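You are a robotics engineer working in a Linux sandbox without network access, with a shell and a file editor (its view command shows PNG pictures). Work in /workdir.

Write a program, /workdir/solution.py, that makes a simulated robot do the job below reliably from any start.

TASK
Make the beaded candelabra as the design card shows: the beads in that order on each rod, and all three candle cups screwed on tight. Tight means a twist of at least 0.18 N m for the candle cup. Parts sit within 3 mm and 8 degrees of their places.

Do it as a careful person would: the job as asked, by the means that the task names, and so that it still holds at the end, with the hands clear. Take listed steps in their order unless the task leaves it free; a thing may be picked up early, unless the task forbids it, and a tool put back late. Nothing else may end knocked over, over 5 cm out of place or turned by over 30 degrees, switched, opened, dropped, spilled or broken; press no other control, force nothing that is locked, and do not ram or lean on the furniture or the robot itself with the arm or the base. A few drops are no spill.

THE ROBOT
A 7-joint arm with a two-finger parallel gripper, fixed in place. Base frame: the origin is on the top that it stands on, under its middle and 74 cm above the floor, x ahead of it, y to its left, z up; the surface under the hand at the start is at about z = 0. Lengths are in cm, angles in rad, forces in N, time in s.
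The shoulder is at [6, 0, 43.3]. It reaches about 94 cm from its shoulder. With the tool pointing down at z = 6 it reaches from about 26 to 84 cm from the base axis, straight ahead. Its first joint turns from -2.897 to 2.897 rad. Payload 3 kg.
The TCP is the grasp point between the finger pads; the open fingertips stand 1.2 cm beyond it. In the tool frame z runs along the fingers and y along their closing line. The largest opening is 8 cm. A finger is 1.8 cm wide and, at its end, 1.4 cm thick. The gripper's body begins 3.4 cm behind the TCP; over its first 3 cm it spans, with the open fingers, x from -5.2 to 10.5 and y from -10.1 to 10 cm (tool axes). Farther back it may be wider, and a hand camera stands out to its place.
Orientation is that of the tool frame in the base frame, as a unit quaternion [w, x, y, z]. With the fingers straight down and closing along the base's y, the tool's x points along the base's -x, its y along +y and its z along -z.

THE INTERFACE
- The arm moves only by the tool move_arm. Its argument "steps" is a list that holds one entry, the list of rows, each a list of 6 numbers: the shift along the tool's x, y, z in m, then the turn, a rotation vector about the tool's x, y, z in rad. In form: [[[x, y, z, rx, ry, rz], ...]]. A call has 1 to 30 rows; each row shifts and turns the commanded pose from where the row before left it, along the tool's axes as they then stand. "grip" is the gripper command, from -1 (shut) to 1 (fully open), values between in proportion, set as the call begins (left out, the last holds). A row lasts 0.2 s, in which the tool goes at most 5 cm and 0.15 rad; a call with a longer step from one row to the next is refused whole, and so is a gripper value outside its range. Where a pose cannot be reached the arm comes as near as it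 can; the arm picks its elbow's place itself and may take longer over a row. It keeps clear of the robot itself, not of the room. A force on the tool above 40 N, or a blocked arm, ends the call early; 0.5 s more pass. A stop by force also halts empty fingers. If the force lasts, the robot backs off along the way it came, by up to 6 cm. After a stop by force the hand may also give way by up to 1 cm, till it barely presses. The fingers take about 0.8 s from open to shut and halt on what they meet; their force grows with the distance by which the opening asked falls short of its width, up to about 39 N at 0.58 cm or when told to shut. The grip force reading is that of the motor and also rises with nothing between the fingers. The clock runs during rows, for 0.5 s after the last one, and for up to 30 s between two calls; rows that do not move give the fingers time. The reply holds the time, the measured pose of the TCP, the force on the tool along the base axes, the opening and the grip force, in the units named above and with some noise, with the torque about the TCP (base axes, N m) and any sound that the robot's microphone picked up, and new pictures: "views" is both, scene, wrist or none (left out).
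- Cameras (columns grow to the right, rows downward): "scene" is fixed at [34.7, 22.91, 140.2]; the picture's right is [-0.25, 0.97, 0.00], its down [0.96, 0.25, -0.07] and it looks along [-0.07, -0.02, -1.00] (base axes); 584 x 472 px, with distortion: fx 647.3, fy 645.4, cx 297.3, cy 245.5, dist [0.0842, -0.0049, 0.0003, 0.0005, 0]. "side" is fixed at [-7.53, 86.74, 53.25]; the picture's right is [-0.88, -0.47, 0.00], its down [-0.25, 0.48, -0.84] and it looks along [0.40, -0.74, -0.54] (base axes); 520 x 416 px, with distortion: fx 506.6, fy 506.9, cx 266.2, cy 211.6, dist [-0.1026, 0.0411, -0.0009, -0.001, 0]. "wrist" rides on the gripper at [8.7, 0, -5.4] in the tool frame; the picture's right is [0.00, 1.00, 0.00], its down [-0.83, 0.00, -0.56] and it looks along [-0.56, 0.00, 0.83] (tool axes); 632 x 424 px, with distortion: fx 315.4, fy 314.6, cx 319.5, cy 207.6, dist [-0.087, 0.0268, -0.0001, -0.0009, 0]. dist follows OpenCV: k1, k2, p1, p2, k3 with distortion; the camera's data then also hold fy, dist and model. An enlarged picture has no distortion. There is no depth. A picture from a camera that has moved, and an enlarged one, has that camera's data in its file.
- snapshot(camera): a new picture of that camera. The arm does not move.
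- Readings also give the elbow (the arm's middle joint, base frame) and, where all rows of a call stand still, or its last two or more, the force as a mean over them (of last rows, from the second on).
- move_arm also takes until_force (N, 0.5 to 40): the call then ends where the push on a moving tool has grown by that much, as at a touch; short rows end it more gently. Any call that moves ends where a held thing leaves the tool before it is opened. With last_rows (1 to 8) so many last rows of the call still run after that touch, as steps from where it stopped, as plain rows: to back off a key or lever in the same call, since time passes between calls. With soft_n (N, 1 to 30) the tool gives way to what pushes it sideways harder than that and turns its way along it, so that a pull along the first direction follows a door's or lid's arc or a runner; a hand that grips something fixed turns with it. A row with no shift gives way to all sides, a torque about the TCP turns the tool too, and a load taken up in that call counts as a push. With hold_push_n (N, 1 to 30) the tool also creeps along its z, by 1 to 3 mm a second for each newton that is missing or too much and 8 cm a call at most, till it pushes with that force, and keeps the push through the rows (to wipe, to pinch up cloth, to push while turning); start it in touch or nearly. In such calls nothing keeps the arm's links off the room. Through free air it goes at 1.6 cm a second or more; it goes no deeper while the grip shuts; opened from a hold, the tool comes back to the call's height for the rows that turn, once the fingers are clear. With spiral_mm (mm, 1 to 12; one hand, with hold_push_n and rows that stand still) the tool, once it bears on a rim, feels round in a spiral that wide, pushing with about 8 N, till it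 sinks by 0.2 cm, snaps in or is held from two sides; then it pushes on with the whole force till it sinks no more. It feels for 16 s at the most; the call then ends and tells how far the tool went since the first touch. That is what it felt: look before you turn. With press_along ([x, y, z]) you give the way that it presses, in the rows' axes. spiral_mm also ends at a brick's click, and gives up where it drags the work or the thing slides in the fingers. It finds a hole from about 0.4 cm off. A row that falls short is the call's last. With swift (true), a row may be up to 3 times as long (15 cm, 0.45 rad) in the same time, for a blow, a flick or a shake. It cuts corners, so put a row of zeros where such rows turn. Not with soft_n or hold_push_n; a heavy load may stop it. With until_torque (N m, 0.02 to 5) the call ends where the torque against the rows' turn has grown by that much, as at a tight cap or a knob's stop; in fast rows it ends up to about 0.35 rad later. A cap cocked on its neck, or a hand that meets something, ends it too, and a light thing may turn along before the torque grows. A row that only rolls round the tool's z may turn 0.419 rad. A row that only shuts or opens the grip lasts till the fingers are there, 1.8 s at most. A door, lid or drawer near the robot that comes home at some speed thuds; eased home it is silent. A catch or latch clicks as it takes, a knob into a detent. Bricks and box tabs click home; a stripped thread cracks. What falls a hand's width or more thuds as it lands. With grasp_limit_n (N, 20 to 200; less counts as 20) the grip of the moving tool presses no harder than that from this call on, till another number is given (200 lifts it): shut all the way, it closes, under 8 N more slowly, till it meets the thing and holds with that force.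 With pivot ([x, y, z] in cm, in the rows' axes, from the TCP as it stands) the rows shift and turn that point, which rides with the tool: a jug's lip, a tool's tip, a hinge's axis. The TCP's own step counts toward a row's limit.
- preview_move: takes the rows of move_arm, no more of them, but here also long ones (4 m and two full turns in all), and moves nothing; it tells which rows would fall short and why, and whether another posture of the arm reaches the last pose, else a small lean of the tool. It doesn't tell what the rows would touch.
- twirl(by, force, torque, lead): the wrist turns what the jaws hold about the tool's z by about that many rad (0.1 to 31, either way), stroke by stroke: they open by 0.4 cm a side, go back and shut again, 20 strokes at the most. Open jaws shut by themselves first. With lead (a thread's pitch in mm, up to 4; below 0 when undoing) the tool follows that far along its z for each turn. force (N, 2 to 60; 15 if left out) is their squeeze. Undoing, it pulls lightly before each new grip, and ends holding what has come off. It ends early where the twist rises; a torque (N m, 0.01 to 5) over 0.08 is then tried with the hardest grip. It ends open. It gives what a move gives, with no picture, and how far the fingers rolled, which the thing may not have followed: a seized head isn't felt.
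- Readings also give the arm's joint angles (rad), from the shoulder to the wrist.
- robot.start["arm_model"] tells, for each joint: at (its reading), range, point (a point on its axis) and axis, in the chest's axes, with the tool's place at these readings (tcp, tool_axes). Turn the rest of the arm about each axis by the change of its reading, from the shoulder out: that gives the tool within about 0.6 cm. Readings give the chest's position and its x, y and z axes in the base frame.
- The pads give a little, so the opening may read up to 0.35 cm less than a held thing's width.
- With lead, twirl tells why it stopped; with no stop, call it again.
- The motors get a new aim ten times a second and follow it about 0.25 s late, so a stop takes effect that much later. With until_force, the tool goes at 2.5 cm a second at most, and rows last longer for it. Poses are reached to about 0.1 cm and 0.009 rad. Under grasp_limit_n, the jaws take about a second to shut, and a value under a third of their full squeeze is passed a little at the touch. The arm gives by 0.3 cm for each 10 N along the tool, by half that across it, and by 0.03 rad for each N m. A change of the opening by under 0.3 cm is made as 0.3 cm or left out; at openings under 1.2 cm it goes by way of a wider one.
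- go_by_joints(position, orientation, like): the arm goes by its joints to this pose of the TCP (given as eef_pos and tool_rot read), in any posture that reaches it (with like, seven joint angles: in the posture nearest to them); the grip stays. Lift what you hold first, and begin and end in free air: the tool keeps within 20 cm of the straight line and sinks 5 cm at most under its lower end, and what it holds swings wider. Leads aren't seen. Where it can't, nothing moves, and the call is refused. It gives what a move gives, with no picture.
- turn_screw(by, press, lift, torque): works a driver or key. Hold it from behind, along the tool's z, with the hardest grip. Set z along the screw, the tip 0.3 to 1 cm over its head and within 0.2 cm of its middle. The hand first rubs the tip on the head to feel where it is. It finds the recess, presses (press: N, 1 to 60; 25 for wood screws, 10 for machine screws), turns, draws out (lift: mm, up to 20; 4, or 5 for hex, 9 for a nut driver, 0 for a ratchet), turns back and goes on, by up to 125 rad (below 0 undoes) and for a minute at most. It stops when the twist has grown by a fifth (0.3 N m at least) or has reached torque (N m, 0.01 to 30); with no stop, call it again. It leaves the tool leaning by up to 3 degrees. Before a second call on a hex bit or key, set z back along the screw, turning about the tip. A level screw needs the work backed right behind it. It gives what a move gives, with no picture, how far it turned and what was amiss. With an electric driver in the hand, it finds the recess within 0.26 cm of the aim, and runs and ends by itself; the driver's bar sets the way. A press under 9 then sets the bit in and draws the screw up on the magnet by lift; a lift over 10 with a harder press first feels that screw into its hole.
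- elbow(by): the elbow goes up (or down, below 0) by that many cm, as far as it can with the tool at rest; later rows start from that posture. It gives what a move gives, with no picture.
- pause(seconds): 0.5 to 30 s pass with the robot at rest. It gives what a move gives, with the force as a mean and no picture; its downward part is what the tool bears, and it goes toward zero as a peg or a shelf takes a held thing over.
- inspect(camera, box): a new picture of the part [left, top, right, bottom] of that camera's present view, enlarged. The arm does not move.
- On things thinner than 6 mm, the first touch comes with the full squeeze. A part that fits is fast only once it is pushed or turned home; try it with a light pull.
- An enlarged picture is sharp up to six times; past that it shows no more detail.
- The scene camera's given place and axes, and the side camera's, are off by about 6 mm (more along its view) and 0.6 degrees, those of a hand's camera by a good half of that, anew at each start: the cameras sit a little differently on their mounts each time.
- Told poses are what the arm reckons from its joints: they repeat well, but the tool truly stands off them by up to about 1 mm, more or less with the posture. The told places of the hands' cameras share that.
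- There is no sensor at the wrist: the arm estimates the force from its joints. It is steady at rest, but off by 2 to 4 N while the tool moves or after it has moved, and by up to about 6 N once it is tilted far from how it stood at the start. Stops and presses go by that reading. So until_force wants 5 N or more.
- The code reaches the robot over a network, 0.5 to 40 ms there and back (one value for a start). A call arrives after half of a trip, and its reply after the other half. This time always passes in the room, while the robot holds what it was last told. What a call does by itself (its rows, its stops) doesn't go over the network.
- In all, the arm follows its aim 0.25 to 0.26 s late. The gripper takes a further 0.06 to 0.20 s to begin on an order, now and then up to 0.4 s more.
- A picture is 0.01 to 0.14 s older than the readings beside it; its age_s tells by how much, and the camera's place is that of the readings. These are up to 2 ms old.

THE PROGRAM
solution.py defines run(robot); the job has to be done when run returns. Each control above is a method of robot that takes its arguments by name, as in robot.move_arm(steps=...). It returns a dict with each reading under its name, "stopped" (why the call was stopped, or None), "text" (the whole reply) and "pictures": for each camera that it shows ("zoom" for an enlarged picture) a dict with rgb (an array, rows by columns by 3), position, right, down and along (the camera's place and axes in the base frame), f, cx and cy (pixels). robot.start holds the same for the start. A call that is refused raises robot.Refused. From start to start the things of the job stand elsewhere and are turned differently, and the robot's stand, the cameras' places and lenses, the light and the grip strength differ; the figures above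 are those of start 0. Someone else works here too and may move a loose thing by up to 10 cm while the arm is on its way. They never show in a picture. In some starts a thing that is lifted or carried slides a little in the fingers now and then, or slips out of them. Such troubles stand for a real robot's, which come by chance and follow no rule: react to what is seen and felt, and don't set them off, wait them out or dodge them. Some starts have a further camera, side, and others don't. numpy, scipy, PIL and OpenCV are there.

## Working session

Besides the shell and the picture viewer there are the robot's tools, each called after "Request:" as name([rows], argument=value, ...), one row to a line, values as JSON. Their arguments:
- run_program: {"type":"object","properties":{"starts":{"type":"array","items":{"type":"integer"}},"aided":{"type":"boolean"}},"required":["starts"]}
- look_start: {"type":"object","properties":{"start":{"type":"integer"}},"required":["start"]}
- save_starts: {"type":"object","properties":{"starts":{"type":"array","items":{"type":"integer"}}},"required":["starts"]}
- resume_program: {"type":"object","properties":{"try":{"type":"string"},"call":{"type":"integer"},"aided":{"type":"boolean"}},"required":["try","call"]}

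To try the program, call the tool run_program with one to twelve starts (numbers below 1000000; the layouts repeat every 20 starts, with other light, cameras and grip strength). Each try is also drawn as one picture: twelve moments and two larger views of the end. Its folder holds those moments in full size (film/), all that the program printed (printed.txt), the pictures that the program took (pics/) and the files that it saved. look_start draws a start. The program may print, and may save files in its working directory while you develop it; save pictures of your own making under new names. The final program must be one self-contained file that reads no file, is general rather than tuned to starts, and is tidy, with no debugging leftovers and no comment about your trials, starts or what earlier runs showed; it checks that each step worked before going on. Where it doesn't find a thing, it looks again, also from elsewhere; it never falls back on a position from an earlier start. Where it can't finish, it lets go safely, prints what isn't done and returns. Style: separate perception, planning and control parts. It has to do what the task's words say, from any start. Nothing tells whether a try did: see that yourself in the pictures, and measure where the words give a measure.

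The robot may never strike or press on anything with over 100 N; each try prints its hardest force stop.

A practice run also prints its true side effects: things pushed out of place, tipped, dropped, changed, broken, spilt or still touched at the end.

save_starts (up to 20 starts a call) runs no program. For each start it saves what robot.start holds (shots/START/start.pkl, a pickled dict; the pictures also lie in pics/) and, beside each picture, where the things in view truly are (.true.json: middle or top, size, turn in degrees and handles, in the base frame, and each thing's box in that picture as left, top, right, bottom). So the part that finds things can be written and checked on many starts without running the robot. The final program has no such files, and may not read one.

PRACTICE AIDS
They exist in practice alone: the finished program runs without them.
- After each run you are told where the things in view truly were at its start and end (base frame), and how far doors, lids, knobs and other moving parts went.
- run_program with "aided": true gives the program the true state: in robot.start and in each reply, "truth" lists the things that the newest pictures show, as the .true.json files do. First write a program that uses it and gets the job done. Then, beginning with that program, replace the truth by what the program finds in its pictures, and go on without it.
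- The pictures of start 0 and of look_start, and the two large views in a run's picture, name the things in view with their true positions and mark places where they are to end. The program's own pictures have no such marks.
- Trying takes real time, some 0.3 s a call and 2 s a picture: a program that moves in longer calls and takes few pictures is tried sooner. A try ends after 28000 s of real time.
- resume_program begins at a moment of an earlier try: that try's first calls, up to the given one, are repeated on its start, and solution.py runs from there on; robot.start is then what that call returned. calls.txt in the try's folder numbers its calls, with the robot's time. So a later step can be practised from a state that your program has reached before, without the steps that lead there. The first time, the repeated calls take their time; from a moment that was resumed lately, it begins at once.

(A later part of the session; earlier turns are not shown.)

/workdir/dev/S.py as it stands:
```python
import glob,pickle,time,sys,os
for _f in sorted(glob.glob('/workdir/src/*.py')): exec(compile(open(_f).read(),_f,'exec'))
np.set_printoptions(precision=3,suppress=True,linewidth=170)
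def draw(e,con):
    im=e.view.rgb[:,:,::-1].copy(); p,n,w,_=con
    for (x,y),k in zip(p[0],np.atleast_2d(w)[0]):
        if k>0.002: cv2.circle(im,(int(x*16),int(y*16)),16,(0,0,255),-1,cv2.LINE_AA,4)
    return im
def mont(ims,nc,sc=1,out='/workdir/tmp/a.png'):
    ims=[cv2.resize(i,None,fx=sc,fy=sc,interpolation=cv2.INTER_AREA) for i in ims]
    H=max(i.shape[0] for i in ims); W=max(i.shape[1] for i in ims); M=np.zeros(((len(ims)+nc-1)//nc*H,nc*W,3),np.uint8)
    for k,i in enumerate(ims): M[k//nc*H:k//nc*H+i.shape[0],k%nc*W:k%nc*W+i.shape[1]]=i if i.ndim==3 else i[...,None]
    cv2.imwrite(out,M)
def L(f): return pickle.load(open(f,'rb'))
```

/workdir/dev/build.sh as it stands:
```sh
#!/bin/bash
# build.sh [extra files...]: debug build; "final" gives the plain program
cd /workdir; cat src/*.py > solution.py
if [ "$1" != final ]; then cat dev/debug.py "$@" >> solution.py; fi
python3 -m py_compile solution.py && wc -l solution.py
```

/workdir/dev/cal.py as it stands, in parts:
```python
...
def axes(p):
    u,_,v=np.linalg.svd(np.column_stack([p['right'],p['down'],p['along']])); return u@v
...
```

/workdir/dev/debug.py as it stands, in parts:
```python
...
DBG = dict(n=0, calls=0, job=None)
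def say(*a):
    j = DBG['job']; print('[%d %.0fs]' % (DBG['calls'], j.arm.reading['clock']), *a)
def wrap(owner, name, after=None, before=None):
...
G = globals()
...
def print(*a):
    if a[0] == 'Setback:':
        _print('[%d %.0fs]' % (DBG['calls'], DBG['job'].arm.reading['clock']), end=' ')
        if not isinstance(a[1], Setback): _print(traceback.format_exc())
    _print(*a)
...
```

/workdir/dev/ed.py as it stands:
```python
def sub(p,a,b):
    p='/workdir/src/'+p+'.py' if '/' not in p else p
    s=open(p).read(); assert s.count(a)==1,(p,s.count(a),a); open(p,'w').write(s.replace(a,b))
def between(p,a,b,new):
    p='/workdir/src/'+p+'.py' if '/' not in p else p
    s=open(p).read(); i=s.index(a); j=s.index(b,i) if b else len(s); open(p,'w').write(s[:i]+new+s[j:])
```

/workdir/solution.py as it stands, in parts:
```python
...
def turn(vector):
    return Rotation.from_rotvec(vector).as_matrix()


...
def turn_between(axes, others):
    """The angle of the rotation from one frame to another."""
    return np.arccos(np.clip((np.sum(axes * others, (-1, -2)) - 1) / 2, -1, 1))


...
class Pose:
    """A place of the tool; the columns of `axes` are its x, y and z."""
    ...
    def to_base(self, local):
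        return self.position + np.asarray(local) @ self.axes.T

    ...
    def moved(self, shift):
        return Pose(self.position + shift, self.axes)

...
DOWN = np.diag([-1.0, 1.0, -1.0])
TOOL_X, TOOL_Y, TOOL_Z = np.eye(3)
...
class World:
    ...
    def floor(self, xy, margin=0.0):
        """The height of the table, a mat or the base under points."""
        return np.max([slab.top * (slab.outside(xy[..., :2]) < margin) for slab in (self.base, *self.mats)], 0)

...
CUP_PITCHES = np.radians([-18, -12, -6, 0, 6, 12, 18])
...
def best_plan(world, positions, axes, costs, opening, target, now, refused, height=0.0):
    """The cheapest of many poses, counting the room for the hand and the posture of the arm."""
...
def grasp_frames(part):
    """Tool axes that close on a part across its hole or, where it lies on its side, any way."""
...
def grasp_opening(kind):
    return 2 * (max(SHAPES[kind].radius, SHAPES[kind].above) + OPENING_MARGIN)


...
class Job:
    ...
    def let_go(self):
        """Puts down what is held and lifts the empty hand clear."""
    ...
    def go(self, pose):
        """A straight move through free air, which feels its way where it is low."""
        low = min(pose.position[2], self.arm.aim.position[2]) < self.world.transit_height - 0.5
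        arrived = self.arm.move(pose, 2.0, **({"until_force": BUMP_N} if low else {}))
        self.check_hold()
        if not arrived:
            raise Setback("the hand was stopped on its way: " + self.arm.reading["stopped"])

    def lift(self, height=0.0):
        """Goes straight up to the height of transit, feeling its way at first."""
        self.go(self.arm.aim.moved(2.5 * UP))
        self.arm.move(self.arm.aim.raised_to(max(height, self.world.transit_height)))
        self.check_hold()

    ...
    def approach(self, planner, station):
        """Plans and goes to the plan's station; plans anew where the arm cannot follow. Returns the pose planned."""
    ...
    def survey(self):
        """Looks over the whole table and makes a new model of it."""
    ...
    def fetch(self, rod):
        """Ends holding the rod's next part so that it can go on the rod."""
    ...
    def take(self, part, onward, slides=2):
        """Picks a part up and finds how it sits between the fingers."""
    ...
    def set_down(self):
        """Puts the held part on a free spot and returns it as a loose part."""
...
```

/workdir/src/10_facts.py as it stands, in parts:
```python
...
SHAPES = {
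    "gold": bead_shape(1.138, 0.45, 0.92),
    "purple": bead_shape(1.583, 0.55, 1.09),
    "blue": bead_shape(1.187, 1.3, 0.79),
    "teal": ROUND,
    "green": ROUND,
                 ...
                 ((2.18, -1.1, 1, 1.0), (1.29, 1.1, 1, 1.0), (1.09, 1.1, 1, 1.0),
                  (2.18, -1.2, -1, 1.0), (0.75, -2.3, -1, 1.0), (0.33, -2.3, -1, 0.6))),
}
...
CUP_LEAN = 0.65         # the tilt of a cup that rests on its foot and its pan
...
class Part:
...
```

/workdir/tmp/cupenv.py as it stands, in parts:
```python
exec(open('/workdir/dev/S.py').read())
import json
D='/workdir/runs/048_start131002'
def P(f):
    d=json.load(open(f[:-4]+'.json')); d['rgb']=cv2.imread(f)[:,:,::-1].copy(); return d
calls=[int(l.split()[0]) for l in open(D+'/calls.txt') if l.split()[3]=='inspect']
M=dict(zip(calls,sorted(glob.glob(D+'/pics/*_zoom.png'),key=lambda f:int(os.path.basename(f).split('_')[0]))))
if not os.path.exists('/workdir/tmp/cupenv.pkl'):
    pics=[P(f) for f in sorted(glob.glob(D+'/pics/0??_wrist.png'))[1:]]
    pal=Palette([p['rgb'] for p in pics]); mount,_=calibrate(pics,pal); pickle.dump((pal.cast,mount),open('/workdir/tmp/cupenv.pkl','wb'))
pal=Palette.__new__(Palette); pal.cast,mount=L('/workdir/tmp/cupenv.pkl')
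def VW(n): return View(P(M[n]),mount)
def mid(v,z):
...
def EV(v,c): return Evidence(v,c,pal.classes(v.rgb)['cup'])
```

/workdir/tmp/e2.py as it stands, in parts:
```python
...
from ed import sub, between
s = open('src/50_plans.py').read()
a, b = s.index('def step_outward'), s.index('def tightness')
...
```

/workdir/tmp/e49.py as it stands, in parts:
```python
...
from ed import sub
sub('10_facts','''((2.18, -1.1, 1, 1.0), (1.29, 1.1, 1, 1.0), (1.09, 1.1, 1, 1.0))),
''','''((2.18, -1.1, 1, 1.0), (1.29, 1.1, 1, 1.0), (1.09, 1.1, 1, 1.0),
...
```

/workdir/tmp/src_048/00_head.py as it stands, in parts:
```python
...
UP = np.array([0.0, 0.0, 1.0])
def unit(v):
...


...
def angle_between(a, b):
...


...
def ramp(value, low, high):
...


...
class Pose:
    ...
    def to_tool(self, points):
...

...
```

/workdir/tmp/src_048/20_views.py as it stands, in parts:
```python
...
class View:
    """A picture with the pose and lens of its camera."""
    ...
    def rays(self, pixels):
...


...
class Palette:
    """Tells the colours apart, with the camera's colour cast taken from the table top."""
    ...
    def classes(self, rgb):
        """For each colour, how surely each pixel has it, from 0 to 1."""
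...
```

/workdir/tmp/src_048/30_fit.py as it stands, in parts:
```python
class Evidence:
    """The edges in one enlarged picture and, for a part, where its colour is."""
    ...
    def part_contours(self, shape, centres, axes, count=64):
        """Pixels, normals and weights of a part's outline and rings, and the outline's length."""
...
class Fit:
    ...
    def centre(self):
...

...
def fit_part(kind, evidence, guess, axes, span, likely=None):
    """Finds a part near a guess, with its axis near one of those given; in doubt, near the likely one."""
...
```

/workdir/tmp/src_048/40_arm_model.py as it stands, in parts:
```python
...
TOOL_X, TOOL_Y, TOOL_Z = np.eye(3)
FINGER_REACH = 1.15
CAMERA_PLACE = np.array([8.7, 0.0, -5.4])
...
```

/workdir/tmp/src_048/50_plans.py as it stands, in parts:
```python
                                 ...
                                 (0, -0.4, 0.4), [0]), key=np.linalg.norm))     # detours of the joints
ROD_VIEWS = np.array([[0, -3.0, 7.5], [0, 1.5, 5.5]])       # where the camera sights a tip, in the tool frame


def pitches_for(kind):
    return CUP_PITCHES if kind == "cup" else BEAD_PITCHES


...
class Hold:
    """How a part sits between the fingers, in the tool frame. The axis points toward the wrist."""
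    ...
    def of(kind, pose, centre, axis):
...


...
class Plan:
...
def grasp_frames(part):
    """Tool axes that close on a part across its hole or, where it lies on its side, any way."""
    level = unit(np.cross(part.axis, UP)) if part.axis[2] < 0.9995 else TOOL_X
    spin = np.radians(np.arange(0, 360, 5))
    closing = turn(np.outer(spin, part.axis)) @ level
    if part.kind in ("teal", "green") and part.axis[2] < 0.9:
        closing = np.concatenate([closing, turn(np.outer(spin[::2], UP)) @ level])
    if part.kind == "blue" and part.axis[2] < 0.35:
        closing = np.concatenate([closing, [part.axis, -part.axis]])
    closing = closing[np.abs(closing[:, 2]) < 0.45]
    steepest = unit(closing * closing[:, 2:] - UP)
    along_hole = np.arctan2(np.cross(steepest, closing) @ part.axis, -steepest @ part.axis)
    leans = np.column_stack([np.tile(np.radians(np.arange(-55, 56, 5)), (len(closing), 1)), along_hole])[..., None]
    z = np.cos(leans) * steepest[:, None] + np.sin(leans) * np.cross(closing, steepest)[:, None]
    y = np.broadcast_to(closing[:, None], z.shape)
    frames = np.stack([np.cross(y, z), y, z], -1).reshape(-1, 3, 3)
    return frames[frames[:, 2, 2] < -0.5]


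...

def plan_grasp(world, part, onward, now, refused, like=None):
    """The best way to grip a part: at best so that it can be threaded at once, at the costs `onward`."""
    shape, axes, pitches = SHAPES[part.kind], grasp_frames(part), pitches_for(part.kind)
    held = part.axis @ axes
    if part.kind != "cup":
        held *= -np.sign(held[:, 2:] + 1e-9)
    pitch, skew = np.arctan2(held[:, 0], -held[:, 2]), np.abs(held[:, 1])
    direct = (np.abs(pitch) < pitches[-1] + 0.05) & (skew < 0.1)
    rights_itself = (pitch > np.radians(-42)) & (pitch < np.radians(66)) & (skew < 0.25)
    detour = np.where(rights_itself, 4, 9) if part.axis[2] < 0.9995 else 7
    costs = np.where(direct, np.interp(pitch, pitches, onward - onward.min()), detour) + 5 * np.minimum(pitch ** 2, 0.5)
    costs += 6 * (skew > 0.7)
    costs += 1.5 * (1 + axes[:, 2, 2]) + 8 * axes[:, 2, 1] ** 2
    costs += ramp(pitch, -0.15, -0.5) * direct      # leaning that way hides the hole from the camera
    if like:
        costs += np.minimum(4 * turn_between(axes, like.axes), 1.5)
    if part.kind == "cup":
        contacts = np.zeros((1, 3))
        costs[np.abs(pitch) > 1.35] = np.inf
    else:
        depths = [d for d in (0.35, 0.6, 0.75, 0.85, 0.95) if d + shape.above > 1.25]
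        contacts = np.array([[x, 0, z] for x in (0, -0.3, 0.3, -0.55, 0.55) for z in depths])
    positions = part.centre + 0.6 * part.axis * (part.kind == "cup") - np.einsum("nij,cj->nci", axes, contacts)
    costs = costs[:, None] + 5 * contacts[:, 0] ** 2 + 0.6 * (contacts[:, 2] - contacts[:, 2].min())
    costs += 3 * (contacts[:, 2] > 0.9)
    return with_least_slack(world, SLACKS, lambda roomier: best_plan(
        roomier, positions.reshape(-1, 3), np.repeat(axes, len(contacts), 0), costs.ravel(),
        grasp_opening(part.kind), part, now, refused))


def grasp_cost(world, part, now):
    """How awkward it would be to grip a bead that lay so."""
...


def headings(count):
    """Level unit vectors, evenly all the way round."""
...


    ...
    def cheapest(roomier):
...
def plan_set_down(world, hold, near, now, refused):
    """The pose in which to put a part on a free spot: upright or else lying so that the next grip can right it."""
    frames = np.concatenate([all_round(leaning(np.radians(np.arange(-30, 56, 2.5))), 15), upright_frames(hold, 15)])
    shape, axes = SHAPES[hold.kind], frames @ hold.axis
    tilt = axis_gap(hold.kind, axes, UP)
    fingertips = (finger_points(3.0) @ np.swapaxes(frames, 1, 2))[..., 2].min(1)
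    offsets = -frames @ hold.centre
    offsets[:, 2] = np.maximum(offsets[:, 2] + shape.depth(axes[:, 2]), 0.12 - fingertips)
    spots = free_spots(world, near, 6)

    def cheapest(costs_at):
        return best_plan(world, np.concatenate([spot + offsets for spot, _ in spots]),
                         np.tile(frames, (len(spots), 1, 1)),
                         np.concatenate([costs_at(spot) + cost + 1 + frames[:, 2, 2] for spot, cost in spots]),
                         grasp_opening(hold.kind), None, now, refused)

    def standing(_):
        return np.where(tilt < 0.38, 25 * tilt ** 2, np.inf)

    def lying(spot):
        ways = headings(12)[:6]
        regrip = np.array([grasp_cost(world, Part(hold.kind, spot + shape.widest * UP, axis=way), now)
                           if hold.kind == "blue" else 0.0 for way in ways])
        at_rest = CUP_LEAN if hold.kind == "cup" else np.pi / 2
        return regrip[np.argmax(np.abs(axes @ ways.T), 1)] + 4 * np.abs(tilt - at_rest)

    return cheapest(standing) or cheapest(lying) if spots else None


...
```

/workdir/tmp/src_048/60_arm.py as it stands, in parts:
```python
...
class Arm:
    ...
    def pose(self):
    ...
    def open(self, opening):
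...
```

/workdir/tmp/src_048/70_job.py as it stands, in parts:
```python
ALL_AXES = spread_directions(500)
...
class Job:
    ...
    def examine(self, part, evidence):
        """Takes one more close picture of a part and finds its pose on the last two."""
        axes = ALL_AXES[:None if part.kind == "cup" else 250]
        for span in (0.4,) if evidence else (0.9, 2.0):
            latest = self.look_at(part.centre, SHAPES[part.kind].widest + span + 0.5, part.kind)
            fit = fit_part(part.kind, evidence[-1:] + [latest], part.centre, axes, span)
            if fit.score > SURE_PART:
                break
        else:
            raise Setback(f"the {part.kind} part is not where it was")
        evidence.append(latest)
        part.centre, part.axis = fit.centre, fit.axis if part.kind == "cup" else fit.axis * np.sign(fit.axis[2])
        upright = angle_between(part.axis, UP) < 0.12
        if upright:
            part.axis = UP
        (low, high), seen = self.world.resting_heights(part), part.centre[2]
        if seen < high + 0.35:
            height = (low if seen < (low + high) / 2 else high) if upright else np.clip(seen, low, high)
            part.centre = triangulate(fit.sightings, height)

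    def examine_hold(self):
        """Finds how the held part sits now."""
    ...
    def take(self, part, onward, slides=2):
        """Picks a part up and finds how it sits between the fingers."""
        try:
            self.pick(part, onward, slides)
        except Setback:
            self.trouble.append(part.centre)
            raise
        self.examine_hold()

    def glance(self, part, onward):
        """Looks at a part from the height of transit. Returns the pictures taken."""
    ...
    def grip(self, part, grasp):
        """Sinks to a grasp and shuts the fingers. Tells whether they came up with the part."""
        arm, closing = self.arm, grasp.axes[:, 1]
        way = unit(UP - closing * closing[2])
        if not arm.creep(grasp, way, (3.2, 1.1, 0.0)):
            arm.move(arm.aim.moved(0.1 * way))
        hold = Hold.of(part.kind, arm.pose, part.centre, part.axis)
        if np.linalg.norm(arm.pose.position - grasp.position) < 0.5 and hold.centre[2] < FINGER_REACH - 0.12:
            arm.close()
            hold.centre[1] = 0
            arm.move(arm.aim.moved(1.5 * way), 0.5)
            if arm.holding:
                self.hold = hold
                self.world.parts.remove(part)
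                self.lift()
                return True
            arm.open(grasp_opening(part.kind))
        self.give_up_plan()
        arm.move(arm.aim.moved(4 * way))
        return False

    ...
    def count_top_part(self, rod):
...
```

```bash
cd /workdir && cat > tmp/e1.py <<'EOF'
exec(open('/workdir/dev/ed.py').read())
sub('10_facts', "(0.75, -2.3, -1, 1.0), (0.33, -2.3, -1, 0.6)", "(0.79, -2.3, -1, 1.0), (0.35, -2.3, -1, 0.6)")
sub('50_plans', '''def pitches_for(kind):''', '''Handle = namedtuple("Handle", "point contacts pitches")     # a point of a part, its places in the tool, the tool's leans


def pitches_for(kind):''')
sub('50_plans', '''# where the camera sights a tip, in the tool frame


Handle''', '''# where the camera sights a tip, in the tool frame
Handle''')
sub('50_plans', "level = unit(np.cross(part.axis, UP)) if part.axis[2] < 0.9995 else TOOL_X",
    "level = unit(np.cross(part.axis, UP)) if abs(part.axis[2]) < 0.9995 else TOOL_X")
sub('50_plans', '''def plan_grasp(world''', '''def handle_of(part):
    """Where a loose part is taken: a bead at its middle, a cup by its socket or, if on its head, by its stem."""
    if part.kind != "cup":
        depths = [d for d in (0.35, 0.6, 0.75, 0.85, 0.95) if d + SHAPES[part.kind].above > 1.25]
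        height, sides, pitches = 0.0, (0, -0.3, 0.3, -0.55, 0.55), (0.0, np.pi)
    elif part.axis[2] > 0.2:
        height, sides, depths, pitches = 0.6, [0], [0.0], (0.0, 1.35)
    elif part.axis[2] > -0.7:
        height, sides, depths, pitches = 0.8, [0], [0.4, 0.6], (0.0, 2.0)
    else:
        height, sides, depths, pitches = -1.9, [0], [0.8], (3.0, np.pi)
    return Handle(part.centre + height * part.axis, np.array(list(product(sides, [0], depths))), pitches)


def plan_grasp(world''')
between('50_plans', '''    if part.kind == "cup":
        contacts = np.zeros((1, 3))''', '''    costs = costs[:, None] + 5 * contacts''', '''    point, contacts, (least, most) = handle_of(part)
    if part.kind == "cup":
        costs += 5 * ramp(np.abs(pitch - 0.23), 1.4, 2.0)       # held so, it cannot be put down on its foot
    costs[(np.abs(pitch) < least) | (np.abs(pitch) > most)] = np.inf
    positions = point - np.einsum("nij,cj->nci", axes, contacts)
''')
between('50_plans', '''    def lying(spot):''', '''    return cheapest(standing)''', '''    def lying(spot):
        if hold.kind == "cup":
            return 12 * (tilt - CUP_LEAN) ** 2
        ways = headings(12)[:6]
        regrip = np.array([grasp_cost(world, Part(hold.kind, spot + shape.widest * UP, axis=way), now)
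                           if hold.kind == "blue" else 0.0 for way in ways])
        return regrip[np.argmax(np.abs(axes @ ways.T), 1)] + 4 * np.abs(tilt - np.pi / 2)

''')
sub('70_job', '''        hold = Hold.of(part.kind, arm.pose, part.centre, part.axis)
        if np.linalg.norm(arm.pose.position - grasp.position) < 0.5 and hold.centre[2] < FINGER_REACH - 0.12:
''', '''        hold, depth = Hold.of(part.kind, arm.pose, part.centre, part.axis), arm.pose.to_tool(handle_of(part).point)[2]
        if np.linalg.norm(arm.pose.position - grasp.position) < 0.5 and depth < FINGER_REACH - 0.12:
''')
sub('70_job', '''        upright = angle_between(part.axis, UP) < 0.12
        if upright:
            part.axis = UP
''', '''        upright = abs(part.axis[2]) > np.cos(0.12)
        if upright:
            part.axis = UP * np.sign(part.axis[2])
''')
EOF
python3 tmp/e1.py && diff -r src tmp/src_048; awk 'length>120' src/*.py; nproc
cat > tmp/t_cup.py <<'EOF'
exec(open('/workdir/dev/S.py').read())
from multiprocessing import Pool
import random
cv2.setNumThreads(1)
def unpack(d,cast,near,kind):
    v=View.__new__(View); v.__dict__.update(origin=d['origin'],axes=d['axes'],focal=d['focal'],centre=d['centre'],rgb=cv2.imdecode(d['png'],1),dist=None)
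    return v
print(open('/workdir/src/20_views.py').read()[:2200])
EOF
python3 tmp/t_cup.py; grep -c 'fit cup' runs/04[0-7]_*/printed.txt; grep -l unpack tmp/*.py dev/*.py
```

```text
diff -r src/10_facts.py tmp/src_048/10_facts.py
46,47c46
<                  ((2.18, -1.1, 1, 1.0), (1.29, 1.1, 1, 1.0), (1.09, 1.1, 1, 1.0),
<                   (2.18, -1.2, -1, 1.0), (0.79, -2.3, -1, 1.0), (0.35, -2.3, -1, 0.6))),
---
>                  ((2.18, -1.1, 1, 1.0), (1.29, 1.1, 1, 1.0), (1.09, 1.1, 1, 1.0))),
diff -r src/50_plans.py tmp/src_048/50_plans.py
11d10
< Handle = namedtuple("Handle", "point contacts pitches")     # a point of a part, its places in the tool, the tool's leans
122c121
<     level = unit(np.cross(part.axis, UP)) if abs(part.axis[2]) < 0.9995 else TOOL_X
---
>     level = unit(np.cross(part.axis, UP)) if part.axis[2] < 0.9995 else TOOL_X
143,156d141
< def handle_of(part):
<     """Where a loose part is taken: a bead at its middle, a cup by its socket or, if on its head, by its stem."""
<     if part.kind != "cup":
<         depths = [d for d in (0.35, 0.6, 0.75, 0.85, 0.95) if d + SHAPES[part.kind].above > 1.25]
<         height, sides, pitches = 0.0, (0, -0.3, 0.3, -0.55, 0.55), (0.0, np.pi)
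<     elif part.axis[2] > 0.2:
<         height, sides, depths, pitches = 0.6, [0], [0.0], (0.0, 1.35)
<     elif part.axis[2] > -0.7:
<         height, sides, depths, pitches = 0.8, [0], [0.4, 0.6], (0.0, 2.0)
<     else:
<         height, sides, depths, pitches = -1.9, [0], [0.8], (3.0, np.pi)
<     return Handle(part.centre + height * part.axis, np.array(list(product(sides, [0], depths))), pitches)
< 
< 
173d157
<     point, contacts, (least, most) = handle_of(part)
175,177c159,164
<         costs += 5 * ramp(np.abs(pitch - 0.23), 1.4, 2.0)       # held so, it cannot be put down on its foot
<     costs[(np.abs(pitch) < least) | (np.abs(pitch) > most)] = np.inf
<     positions = point - np.einsum("nij,cj->nci", axes, contacts)
---
>         contacts = np.zeros((1, 3))
>         costs[np.abs(pitch) > 1.35] = np.inf
>     else:
>         depths = [d for d in (0.35, 0.6, 0.75, 0.85, 0.95) if d + shape.above > 1.25]
>         contacts = np.array([[x, 0, z] for x in (0, -0.3, 0.3, -0.55, 0.55) for z in depths])
>     positions = part.centre + 0.6 * part.axis * (part.kind == "cup") - np.einsum("nij,cj->nci", axes, contacts)
350,351d336
<         if hold.kind == "cup":
<             return 12 * (tilt - CUP_LEAN) ** 2
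355c340,341
<         return regrip[np.argmax(np.abs(axes @ ways.T), 1)] + 4 * np.abs(tilt - np.pi / 2)
---
>         at_rest = CUP_LEAN if hold.kind == "cup" else np.pi / 2
>         return regrip[np.argmax(np.abs(axes @ ways.T), 1)] + 4 * np.abs(tilt - at_rest)
diff -r src/70_job.py tmp/src_048/70_job.py
214c214
<         upright = abs(part.axis[2]) > np.cos(0.12)
---
>         upright = angle_between(part.axis, UP) < 0.12
216c216
<             part.axis = UP * np.sign(part.axis[2])
---
>             part.axis = UP
307,308c307,308
<         hold, depth = Hold.of(part.kind, arm.pose, part.centre, part.axis), arm.pose.to_tool(handle_of(part).point)[2]
<         if np.linalg.norm(arm.pose.position - grasp.position) < 0.5 and depth < FINGER_REACH - 0.12:
---
>         hold = Hold.of(part.kind, arm.pose, part.centre, part.axis)
>         if np.linalg.norm(arm.pose.position - grasp.position) < 0.5 and hold.centre[2] < FINGER_REACH - 0.12:
Handle = namedtuple("Handle", "point contacts pitches")     # a point of a part, its places in the tool, the tool's leans
2

# ======================================================================================
# Perception
# ======================================================================================

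class View:
    """A picture with the pose and lens of its camera."""

    def __init__(self, picture, mount=np.zeros(6)):
        u, _, v = np.linalg.svd(np.column_stack([picture[k] for k in ("right", "down", "along")]))
        self.origin = np.asarray(picture["position"], float) + u @ v @ mount[:3]
        self.axes = u @ v @ turn(mount[3:])
        self.focal = np.array([picture["f"], picture.get("fy", picture["f"])], float)
        self.centre = np.array([picture["cx"], picture["cy"]], float)
        self.dist = np.asarray(picture.get("dist", np.zeros(5)), float)
        self.rgb = np.ascontiguousarray(picture["rgb"])

    def depth(self, points):
        return (points - self.origin) @ self.axes[:, 2]

    def project(self, points):
        local = (points - self.origin) @ self.axes
        flat = local[..., :2] / np.maximum(local[..., 2:], 0.5)
        if self.dist.any():
            r2 = np.sum(flat * flat, -1, keepdims=True)
            x, y = flat[..., :1], flat[..., 1:]
            k1, k2, p1, p2 = self.dist[:4]
            flat = flat * (1 + k1 * r2 + k2 * r2 * r2) + np.concatenate(
                [2 * p1 * x * y + p2 * (r2 + 2 * x * x), p1 * (r2 + 2 * y * y) + 2 * p2 * x * y], -1)
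        return flat * self.focal + self.centre

    def local_rays(self, pixels):
        flat = (np.asarray(pixels, float).reshape(-1, 1, 2) - self.centre) / self.focal
        flat = cv2.undistortPointsIter(flat, np.eye(3), self.dist, None, None, (3, 20, 1e-7))[:, 0]
        return np.column_stack([flat, np.ones(len(flat))])

    def rays(self, pixels):
        return unit(self.local_rays(pixels) @ self.axes.T)


def sample(image, pixels, smooth=True):
    """The image's values at the pixels, zero outside."""
    flat = np.asarray(pixels, np.float32).reshape(-1, 2)
    rows = np.zeros((-(-len(flat) // 1024) * 1024, 2), np.float32)
    rows[:len(flat)] = flat
    values = cv2.remap(image, rows.reshape(-1, 1024, 2), None,
                       cv2.INTER_LINEAR if smooth else cv2.IN
runs/040_start41/printed.txt:18
runs/040_start45/printed.txt:19
runs/040_start47/printed.txt:17
runs/040_start49/printed.txt:15
runs/040_start50/printed.txt:18
runs/040_start52/printed.txt:16
runs/040_start54/printed.txt:21
runs/040_start58/printed.txt:15
runs/040_start60/printed.txt:19
runs/040_start63/printed.txt:19
runs/040_start66/printed.txt:41
runs/040_start73/printed.txt:23
runs/041_start45/printed.txt:0
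runs/042_start45/printed.txt:0
runs/043_start1002/printed.txt:0
runs/043_start1205/printed.txt:0
runs/043_start1306/printed.txt:0
runs/043_start1409/printed.txt:0
runs/043_start2004/printed.txt:0
runs/043_start3008/printed.txt:0
runs/043_start4011/printed.txt:0
runs/043_start5015/printed.txt:0
runs/043_start6016/printed.txt:0
runs/043_start7017/printed.txt:0
runs/043_start8019/printed.txt:0
runs/043_start9000/printed.txt:0
runs/044_start1205/printed.txt:0
runs/045_start1205/printed.txt:0
runs/046_start3008/printed.txt:15
runs/046_start4011/printed.txt:18
runs/047_start4011/printed.txt:0
tmp/t_cup.py
```

```bash
cd /workdir && cat > tmp/t_cup.py <<'EOF'
exec(open('/workdir/dev/S.py').read())
cv2.setNumThreads(1)
NEW=SHAPES['cup']; OLD=replace(NEW,rings=NEW.rings[:3])
def unpack(d):
    v=View.__new__(View); v.__dict__.update(origin=d['origin'],axes=d['axes'],focal=d['focal'],centre=d['centre'],rgb=cv2.imdecode(d['png'],1),dist=np.zeros(5))
    return v
for D in sorted(glob.glob('/workdir/runs/040_*')+glob.glob('/workdir/runs/046_*')):
    for l in open(D+'/printed.txt'):
        if ' fit cup ' not in l: continue
        n=l.split()[2]; f=D+'/%s_fit.pkl'%n
        if not os.path.exists(f): continue
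        d=L(f); pal=Palette.__new__(Palette); pal.cast=d['cast']
        ev=[Evidence(v,d['guess'],pal.classes(v.rgb)['cup']) for v in map(unpack,d['views'])]
        likely=unit(d['axes'].mean(0)) if d['held'] and len(d['axes'])>1 else None
        r=fit_part('cup',ev,d['guess'],d['axes'],d['span'],likely)
        print(D[-12:],n,'held' if d['held'] else 'rod' if len(d['axes'])==1 else 'loose','dc %.3f'%np.linalg.norm(r.centre-d['centre']),'da %.3f'%angle_between(r.axis,d['axis']),'sc %.2f -> %.2f'%(d['score'],r.score),d['axis'],r.axis,flush=True)
print('done')
EOF
(OMP_NUM_THREADS=1 nice python3 tmp/t_cup.py > tmp/t_cup.log 2>&1 &)
cat > tmp/x_cup.py <<'EOF'


_work = Job.work
def _surveyed(r, j):
    if DBG.get('once'): return
    DBG['once'] = 1
    for rod in j.rods[::2]:
        rod.tight = j.count_top_part(rod)
    say('cups', [r.tight for r in j.rods])
wrap(Job, 'survey', _surveyed)
class Stop(Exception): pass
def _tighten(j, rod): raise Stop
def work(j):
    for rod in j.rods: rod.beads = len(rod.design)
    G['MOST_SETBACKS'] = 3
    try: _work(j)
    except Stop: pass
Job.tighten = _tighten
Job.work = work
EOF
cat > tmp/t_cup2.py <<'EOF'
exec(open('/workdir/tmp/cupenv.py').read())
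for n in (1383,1919,2046):
    v=VW(n)
    r=v.rays([[v.rgb.shape[1]/2,v.rgb.shape[0]/2]])[0]
    c=v.origin+r*10.6-np.array([0,0,1.9])
    e=EV(v,c)
    f=fit_part('cup',[e],c,ALL_AXES[angle_between(ALL_AXES,-UP)<1.6],1.6,-UP)
    print(n,c,f.centre,f.axis,'%.2f'%f.score)
    globals().setdefault('ims',[]).append(draw(e,e.part_contours(SHAPES['cup'],f.sightings[0][1][None],f.axis[None])))
mont(ims,3,0.8)
EOF
python3 tmp/t_cup2.py; bash dev/build.sh tmp/x_cup.py; sed -n 1274,1292p runs/048_start131002/calls.txt
```

```text
1383 [67.443  9.188 17.056] [67.254  9.708 17.064] [-0.342 -0.812 -0.473] 0.72
1919 [56.39   8.877 17.023] [56.641  8.688 16.477] [ 0.087 -0.099 -0.991] 0.65
2046 [56.328  8.438 17.094] [56.199  8.873 17.114] [-0.1    0.197 -0.975] 1.03
2273 solution.py
1274 1567.1 s inspect
1275 1568.6 s move_arm
1276 1570.1 s move_arm
1277 1571.8 s move_arm
1278 1573.1 s move_arm
1279 1574.2 s move_arm
1280 1575.7 s move_arm
1281 1577.0 s move_arm
1282 1577.9 s move_arm
1283 1578.9 s move_arm
1284 1580.0 s move_arm
1285 1581.3 s move_arm
1286 1583.0 s go_by_joints
1287 1584.8 s go_by_joints
1288 1586.3 s go_by_joints
1289 1587.0 s go_by_joints
1290 1587.7 s move_arm
1291 1587.8 s snapshot
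1292 1588.8 s go_by_joints
```

View /workdir/tmp/a.png

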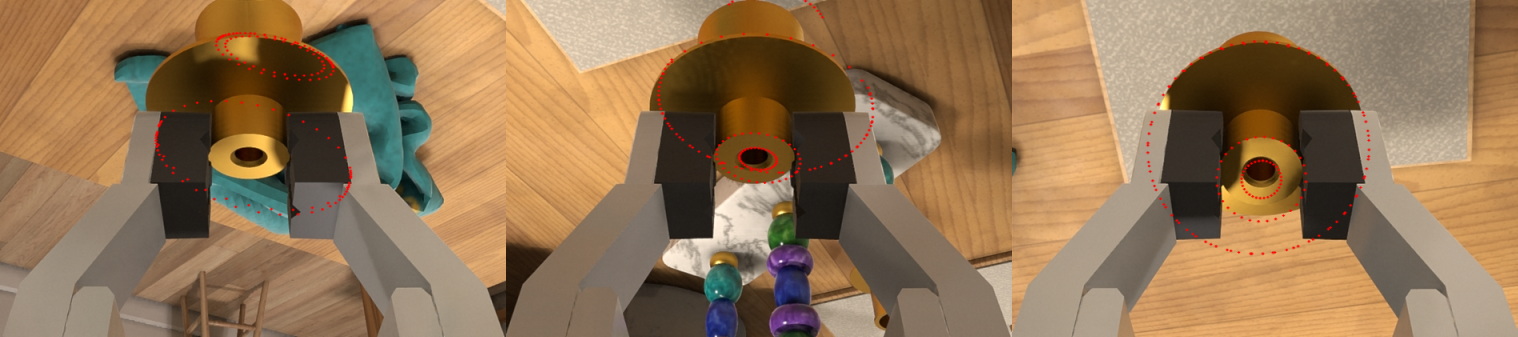

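```bash
cd /workdir && cat > tmp/t_cup2.py <<'EOF'
exec(open('/workdir/tmp/cupenv.py').read())
C=np.array([[0,1,0],[-0.83,0,-0.56],[-0.56,0,0.83]]).T
ims=[]
for n in (1383,1919,2046):
  for span in (0.6,1.6):
    v=VW(n)
    A=v.axes@C.T; p=v.origin-A@CAMERA_PLACE
    c=p+A@[0,0,2.65]; ax=A[:,2]/np.linalg.norm(A[:,2])
    e=EV(v,c)
    f=fit_part('cup',[e],c,ALL_AXES[angle_between(ALL_AXES,ax)<1.6],span,ax)
    print(n,(f.centre-p)@A,f.axis@A,'%.2f'%f.score)
    ims.append(draw(e,e.part_contours(SHAPES['cup'],f.sightings[0][1][None],f.axis[None])))
mont(ims[::2]+ims[1::2],3,0.8)
EOF
python3 tmp/t_cup2.py; wc -l tmp/t_cup.log; sort -k7 -n -r tmp/t_cup.log | head -8
```

```text
1383 [ 0.227 -0.099  3.223] [ 0.073 -0.115  0.992] 0.93
1383 [0.394 0.192 3.172] [0.104 0.008 0.996] 0.95
1919 [0.156 0.548 3.236] [0.067 0.128 0.991] 0.67
1919 [0.222 0.012 3.181] [ 0.072 -0.071  0.996] 0.84
2046 [-0.239  0.557  2.317] [0.799 0.526 0.295] 0.82
2046 [-0.916  0.163  2.349] [-0.52  -0.001  0.856] 0.96
48 tmp/t_cup.log
/040_start47 d118 rod dc 0.003 da 0.004 sc 2.95 -> 2.96 [-0.015 -0.002  1.   ] [-0.018  0.001  1.   ]
/040_start41 d156 held dc 0.003 da 0.004 sc 2.67 -> 2.65 [ 0.003 -0.006  1.   ] [ 0.007 -0.005  1.   ]
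/040_start47 d112 loose dc 0.006 da 0.003 sc 3.03 -> 3.01 [-0.007  0.007  1.   ] [-0.009  0.007  1.   ]
/040_start47 d125 held dc 0.003 da 0.002 sc 2.71 -> 2.69 [ 0.005 -0.002  1.   ] [ 0.006 -0.004  1.   ]
/040_start47 d117 held dc 0.001 da 0.002 sc 2.61 -> 2.60 [0.003 0.004 1.   ] [0.005 0.003 1.   ]
/040_start45 d129 held dc 0.006 da 0.002 sc 2.72 -> 2.73 [ 0.006 -0.002  1.   ] [ 0.008 -0.002  1.   ]
/040_start45 d121 held dc 0.003 da 0.002 sc 2.70 -> 2.71 [-0.003 -0.005  1.   ] [-0.003 -0.003  1.   ]
/040_start45 d114 rod dc 0.004 da 0.002 sc 3.18 -> 3.15 [0.006 0.012 1.   ] [0.007 0.011 1.   ]
```

View /workdir/tmp/a.png

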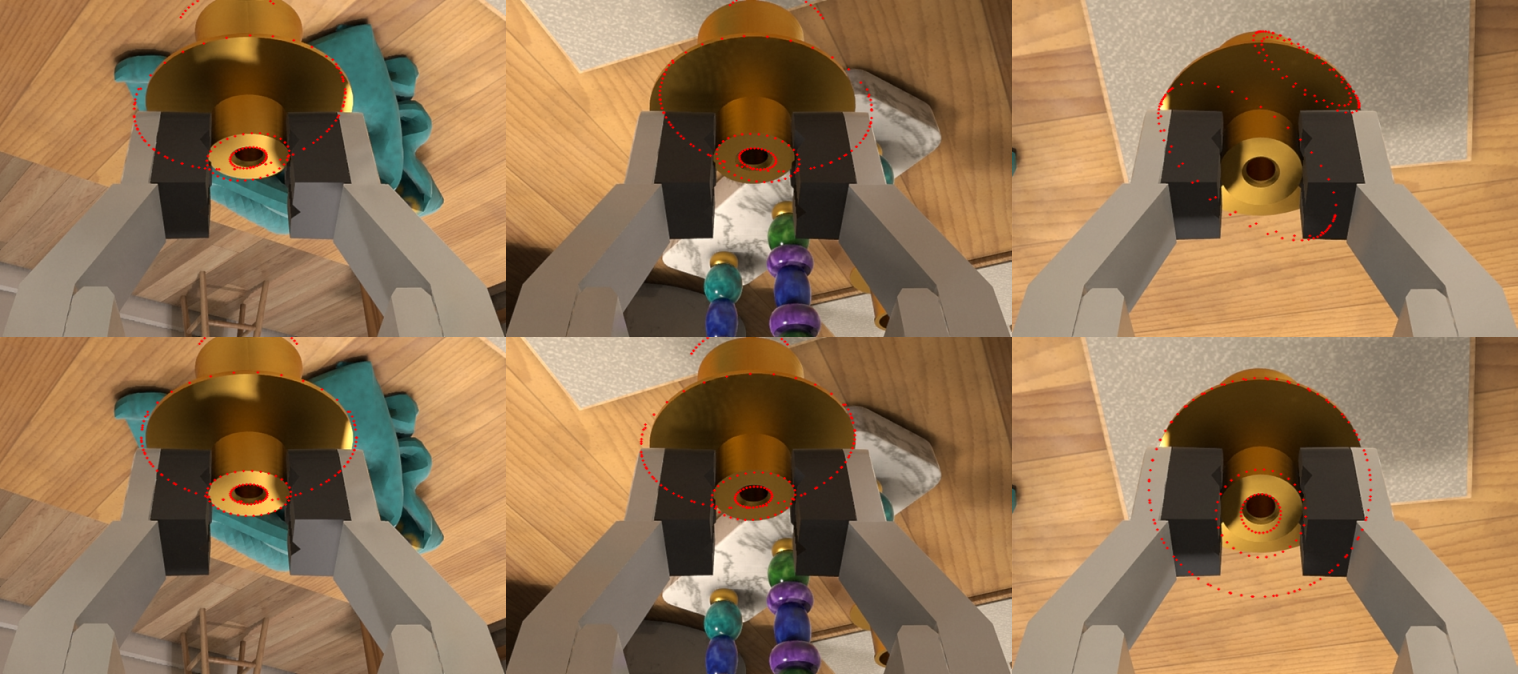

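```bash
cd /workdir && cat > tmp/e2.py <<'EOF'
exec(open('/workdir/dev/ed.py').read())
sub('70_job', '''            raise
        self.examine_hold()
''', '''            raise
        if self.hold.axis[2] < 0.7:     # the fingers hide too much of a cup that they hold by its stem
            self.examine_hold()
''')
EOF
python3 tmp/e2.py; bash dev/build.sh tmp/x_cup.py
```

```text
2274 solution.py
```

Request:
resume_program(try="048_start131002", call=1290)

```text
start 131002: the program ran to its end; ended at 1723 s after 143 calls; force stops 0; side effects: none; picture: runs/050_start131002/film.png
truly, at the start (base frame, cm): candelabra base middle [30.8, -3.6, 7.5], turned -14.0 degrees; spacer bead middle [53.2, 13.4, 1.3], turned -72.0 degrees; round bead middle [49.2, 19.5, 2.1], turned 82.0 degrees; barrel bead middle [57.4, 18.1, 2.1], turned 122.0 degrees; spacer bead middle [41.4, 12.6, 1.3], turned 162.0 degrees; spacer bead middle [6.3, -21.7, 1.3], turned -39.0 degrees; round bead middle [1.0, -41.9, 1.3], turned 46.0 degrees; barrel bead middle [11.6, -17.3, 2.1], turned -68.0 degrees; spacer bead middle [22.1, -31.1, 1.3], turned -75.0 degrees; spacer bead middle [-0.1, -24.5, 0.5], turned 25.0 degrees; round bead middle [53.1, 23.0, 2.1], turned 82.0 degrees; disc bead middle [24.5, -26.0, 1.4], turned -107.0 degrees; barrel bead middle [45.7, 7.8, 2.1], turned 162.0 degrees; disc bead middle [16.6, -28.9, 1.4], turned -117.0 degrees; round bead middle [45.3, 16.1, 2.1], turned -118.0 degrees; spacer bead middle [14.2, -24.0, 1.3], turned 171.0 degrees
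truly, at the end (base frame, cm): candelabra base middle [30.8, -3.6, 7.5], turned -14.0 degrees; spacer bead middle [39.0, -5.6, 9.0], turned -75.0 degrees; round bead middle [39.0, -5.6, 4.7], turned 106.0 degrees; barrel bead middle [30.8, -3.5, 8.4], turned -79.0 degrees; spacer bead middle [39.0, -5.6, 3.0], turned -169.0 degrees; spacer bead middle [22.5, -1.5, 3.1], turned 84.0 degrees; round bead middle [22.6, -1.5, 4.8], turned -33.0 degrees; barrel bead middle [22.5, -1.5, 7.3], turned 27.0 degrees; spacer bead middle [30.7, -3.6, 13.7], turned 155.0 degrees; round bead middle [30.8, -3.6, 12.0], turned -105.0 degrees; disc bead middle [30.8, -3.6, 6.5], turned -98.0 degrees; barrel bead middle [39.0, -5.6, 7.3], turned -145.0 degrees; disc bead middle [30.8, -3.5, 10.2], turned 35.0 degrees; round bead middle [30.8, -3.6, 4.7], turned -149.0 degrees; spacer bead middle [22.5, -1.6, 9.1], turned 127.0 degrees; candle cup middle [22.5, -1.6, 11.5], turned 95.0 degrees
 move_arm [22.43, -1.53, 19.39] [-0.3, 0.6, -0.6] 3.75 ['out of reach, approached as far as the arm can: row 1 (row 1: joint 5 at its end (1 is at the shoulder); short by 2.8 cm and 0.0 rad)']
[143 1722s] !! move_arm [28.44, -2.05, 25.05] [-1.0, -1.6, -0.2] 3.75 ['out of reach, approached as far as the arm can: row 2 (row 2: joint 5, 6 at its end (1 is at the shoulder); short by 2.2 cm and 0.0 rad)']
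Not done: the cup of the middle rod is not on; the cup of the second outer rod is not tight
                                                                                                                                                                                                                                                                                                                                                                                                                                                                                                                                                                                                                                                                                                                                                                                                                                                                                                                                                                                                                                                                                                                                                                                                                                                                                                                                                                                                                                                                                                                                                                                                                                                                                                                                                                                                                                                                                                                                                                                                                                                                                END
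```

```bash
cd /workdir && cp tmp/solution_048.py solution.py; cut -c1-210 runs/050_start131002/printed.txt | head -120; wc -l tmp/t_cup.log; sort -k7 -n -r tmp/t_cup.log | head -8; awk '$11<$9-0.1' tmp/t_cup.log | head
```

```text
[74 1640s] base [30.91 -3.66] 166.3 sc 0.71 mount [-0.15  0.06 -0.55 -0.   -0.   -0.  ] cup(15,-36)0.96 cup(62,12)0.90 7.8s
[74 1640s] plan_look [39.17 -5.67 20.1 ] yaw -0 pitch 0 roll 0 cost 0.2 q [-0.3 -0.1  0.1  2.9  0.   0.3 -0.2] 0.0s
[82 1654s] d002 fit cup n1 c [39.05 -5.6  11.97] d [-0.12  0.07 -0.23] ax [-0.01  0.    1.  ] sc 3.22 0.1s
[82 1654s] plan_look [23.71 -3.48 20.1 ] yaw 120 pitch -15 roll 0 cost 3.3 q [ 0.1  0.2 -0.6  2.8 -2.7 -0.5  0.1] 0.0s
[90 1662s] d003 fit cup n1 c [23.23 -1.78 12.03] d [ 0.58 -0.14 -0.17] ax [-0.38 -0.09  0.92] sc 0.43 0.1s
[90 1662s] cups [True, False, False]
[90 1662s] ==== fetch cup second outer
[90 1662s] onward [25.  25.   4.6 25.  25.  25.  25. ]
[91 1664s] plan_grasp [61.75 11.5   3.7 ] yaw 80 pitch -5 roll 0 cost 3.8 q [ 0.1  0.4  0.1  2.2  0.1  0.5 -1.3] 0.0s
[100 1673s] d004 fit cup n1 c [61.45 11.49  3.38] d [-0.3  -0.01  0.28] ax [-0.   -0.01  1.  ] sc 3.13 0.5s
[100 1673s] plan_grasp [61.46 11.62  3.71] yaw 80 pitch -5 roll 0 cost 3.6 q [ 0.1  0.4  0.1  2.2  0.1  0.5 -1.3] 0.0s
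[101 1674s] plan_grasp [61.46 11.62  3.71] yaw 80 pitch -5 roll 0 cost 3.6 q [ 0.1  0.4  0.1  2.2  0.1  0.5 -1.3] 0.0s
[105 1680s] d005 fit cup n2 c [61.42 11.53  3.26] d [-0.04 -0.09  0.15] ax [-0.   -0.02  1.  ] sc 3.07 0.5s
[105 1680s] plan_grasp [61.44 11.63  3.74] yaw 80 pitch -5 roll 0 cost 3.6 q [ 0.1  0.4  0.1  2.2  0.1  0.5 -1.3] 0.0s
[108 1685s] creep True left [-0.05 -0.03 -0.07] of 0.00 F [0.8, -0.9, 2.6] tilt 0.006
[114 1691s] d006 fit cup n1 c [61.45 11.66 18.57] d [ 0.08 -0.02 -0.03] ax [ 0.01 -0.    1.  ] sc 2.69 0.3s
[114 1691s] hold [ 0.04 -0.05  0.53] [-0.08 -0.01 -1.  ] was [0.01 0.   0.53] [-0.09 -0.   -1.  ] gap 2.48
[114 1691s] plan_threading [22.65 -1.7  12.33] yaw 172 pitch -5 roll -1 cost 5.6 q [ 0.9  0.1 -1.1  2.9 -2.8 -0.3 -0.4] 0.0s
[114 1691s] plan_threading [22.65 -1.7  12.33] yaw 172 pitch -5 roll -1 cost 5.6 q [ 0.9  0.1 -1.1  2.9 -2.8 -0.3 -0.4] 0.0s
[123 1700s] d007 rod [22.44 -1.54 10.4 ] sc 0.50 free 
[126 1704s] d008 rod [22.42 -1.6  10.4 ] sc 0.40 free [22.55 -1.59 10.54]
[128 1704s] d009 fit cup n1 c [23.05 -0.25 15.34] d [ 0.02 -0.09 -0.02] ax [ 0.   -0.01  1.  ] sc 2.83 0.3s
[128 1704s] hold [0.06 0.03 0.55] [-0.08 -0.01 -1.  ] was [ 0.04 -0.05  0.53] [-0.08 -0.01 -1.  ] gap 2.48
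[132 1711s] creep False left [ 0.05  0.01 -0.6 ] of -0.90 F [-0.8, 1.4, 1.5] tilt 0.004
[137 1717s] !! move_arm [22.43, -1.53, 19.39] [-0.3, 0.6, -0.6] 3.75 ['out of reach, approached as far as the arm can: row 1 (row 1: joint 5 at its end (1 is at the shoulder); short by 2.8 cm and 0.0 rad)']
[143 1722s] !! move_arm [28.44, -2.05, 25.05] [-1.0, -1.6, -0.2] 3.75 ['out of reach, approached as far as the arm can: row 2 (row 2: joint 5, 6 at its end (1 is at the shoulder); short by 2.2 cm and 0.0 rad)']
Not done: the cup of the middle rod is not on; the cup of the second outer rod is not tight
                                                                                                                                                                                                                  
275 tmp/t_cup.log
/040_start63 d130 loose dc 0.228 da 0.088 sc 2.36 -> 3.04 [ 0.041 -0.088  0.995] [ 0.001 -0.01   1.   ]
/040_start60 d119 held dc 0.005 da 0.004 sc 2.52 -> 2.53 [ 0.002 -0.     1.   ] [-0.001  0.001  1.   ]
/040_start52 d128 rod dc 0.001 da 0.004 sc 3.19 -> 3.18 [-0.014 -0.008  1.   ] [-0.016 -0.01   1.   ]
/040_start47 d118 rod dc 0.003 da 0.004 sc 2.95 -> 2.96 [-0.015 -0.002  1.   ] [-0.018  0.001  1.   ]
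/040_start41 d156 held dc 0.003 da 0.004 sc 2.67 -> 2.65 [ 0.003 -0.006  1.   ] [ 0.007 -0.005  1.   ]
/040_start63 d116 held dc 0.001 da 0.003 sc 2.74 -> 2.75 [-0.005  0.007  1.   ] [-0.002  0.007  1.   ]
/040_start50 d133 rod dc 0.001 da 0.003 sc 2.73 -> 2.74 [0.016 0.003 1.   ] [0.018 0.001 1.   ]
/040_start50 d116 rod dc 0.001 da 0.003 sc 3.20 -> 3.20 [ 0.01  -0.017  1.   ] [ 0.009 -0.015  1.   ]
done
```

```bash
cd /workdir; cmp solution.py tmp/solution_048.py && echo final-in-place
for d in runs/048_* runs/043_* runs/050_*; do f=$(ls $d/pics | head -1); echo $d $(wc -l < $d/calls.txt) $(date -r $d/pics/$f +%H:%M) $(date -r $d/calls.txt +%H:%M) $(date -r $d/film.png +%H:%M); done
cat > tmp/x_top.py <<'EOF'


class Stop(Exception): pass
def custom_grasp(lo, hi):
    def plan(world, part, onward, now, refused, like=None):
        axes = grasp_frames(part); held = part.axis @ axes
        pitch = np.arctan2(held[:, 0], -held[:, 2])
        costs = np.where((pitch > lo) & (pitch < hi), 0, np.inf) + 8 * axes[:, 2, 1] ** 2
        if like: costs += np.minimum(4 * turn_between(axes, like.axes), 1.5)
        point, contacts, _ = handle_of(part)
        return best_plan(world, point - axes @ contacts[0], axes, costs, grasp_opening('cup'), part, now, refused)
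    return plan
def topple(j, part, lo, hi, extra):
    pg, ag, ps = G['plan_grasp'], G['axis_gap'], G['plan_set_down']
    G['plan_grasp'] = custom_grasp(lo, hi)
    try: j.take(part, np.zeros(len(CUP_PITCHES)))
    finally: G['plan_grasp'] = pg
    def flipped(*a):
        G['axis_gap'] = lambda k, a, b: np.pi - angle_between(a, b) + 0.3
        try: return ps(*a)
        finally: G['axis_gap'] = ag
    G['plan_set_down'] = flipped
    try:
        if not extra: return j.set_down()
        hold = j.hold
        j.approach(partial(flipped, j.world, hold, j.arm.aim.position), lambda pose: pose.moved(2 * UP))
        j.go(Pose(j.arm.aim.position, j.arm.aim.axes @ turn(extra * TOOL_Y)))
        c = j.arm.pose.to_base(hold.centre); say('DROP', c, j.arm.pose.axes @ hold.axis)
        j.arm.open(5.5); j.hold = None; j.lift()
        part = Part('cup', np.append(c[:2], j.world.floor(c) + 2.3)); j.world.parts.append(part)
        return part
    finally: G['plan_set_down'] = ps
_work = Job.work
def work(j):
    j.let_go(); j.survey()
    cups = [p for p in j.world.parts if p.kind == 'cup']
    def cost(p):
        plan = custom_grasp(-0.56, -0.4)(j.world, p, 0, j.arm.joints, [])
        return plan.cost if plan else 99
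    part = min(cups, key=cost)
    others = [p.centre for p in cups if p is not part]
    try:
        part = topple(j, part, -0.56, -0.4, 0.3)
        say('######## LYING?')
        part = topple(j, part, -2.03, -1.88, 0)
    except Setback as e: print('Setback:', e)
    say('######## UPSIDE DOWN?')
    G['MOST_SETBACKS'] = 2
    def add_part(rod):
        rod = j.rods[0]; rod.beads = 4
        j.trouble += others * 5
        j.fetch(rod); say('######## FETCHED', j.hold.threadable); raise Stop
    j.add_part = add_part
    try: _work(j)
    except Stop: pass
Job.work = work
EOF
bash dev/build.sh tmp/x_top.py
```

```text
final-in-place
runs/048_start108018 1320 00:00 00:00 00:00
runs/048_start119011 1331 00:00 00:00 00:00
runs/048_start120008 1557 00:00 00:00 00:00
runs/048_start131002 3936 00:00 00:00 00:00
runs/048_start20001 1678 00:00 00:00 00:00
runs/048_start31003 1466 00:00 00:00 00:00
runs/048_start42005 1474 00:00 00:00 00:00
runs/048_start53007 1719 00:00 00:00 00:00
runs/048_start64010 1583 00:00 00:00 00:00
runs/048_start75012 1761 00:00 00:00 00:00
runs/048_start86013 1526 00:00 00:00 00:00
runs/048_start97014 1604 00:00 00:00 00:00
runs/043_start1002 2097 00:00 00:00 00:00
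runs/043_start1205 3577 00:00 00:00 00:00
runs/043_start1306 1631 00:00 00:00 00:00
runs/043_start1409 1458 00:00 00:00 00:00
runs/043_start2004 1598 00:00 00:00 00:00
runs/043_start3008 1529 00:00 00:00 00:00
runs/043_start4011 1715 00:00 00:00 00:00
runs/043_start5015 1541 00:00 00:00 00:00
runs/043_start6016 1621 00:00 00:00 00:00
runs/043_start7017 1707 00:00 00:00 00:00
runs/043_start8019 1906 00:00 00:00 00:00
runs/043_start9000 1737 00:00 00:00 00:00
runs/050_start131002 1433 00:00 00:00 00:00
2311 solution.py
```

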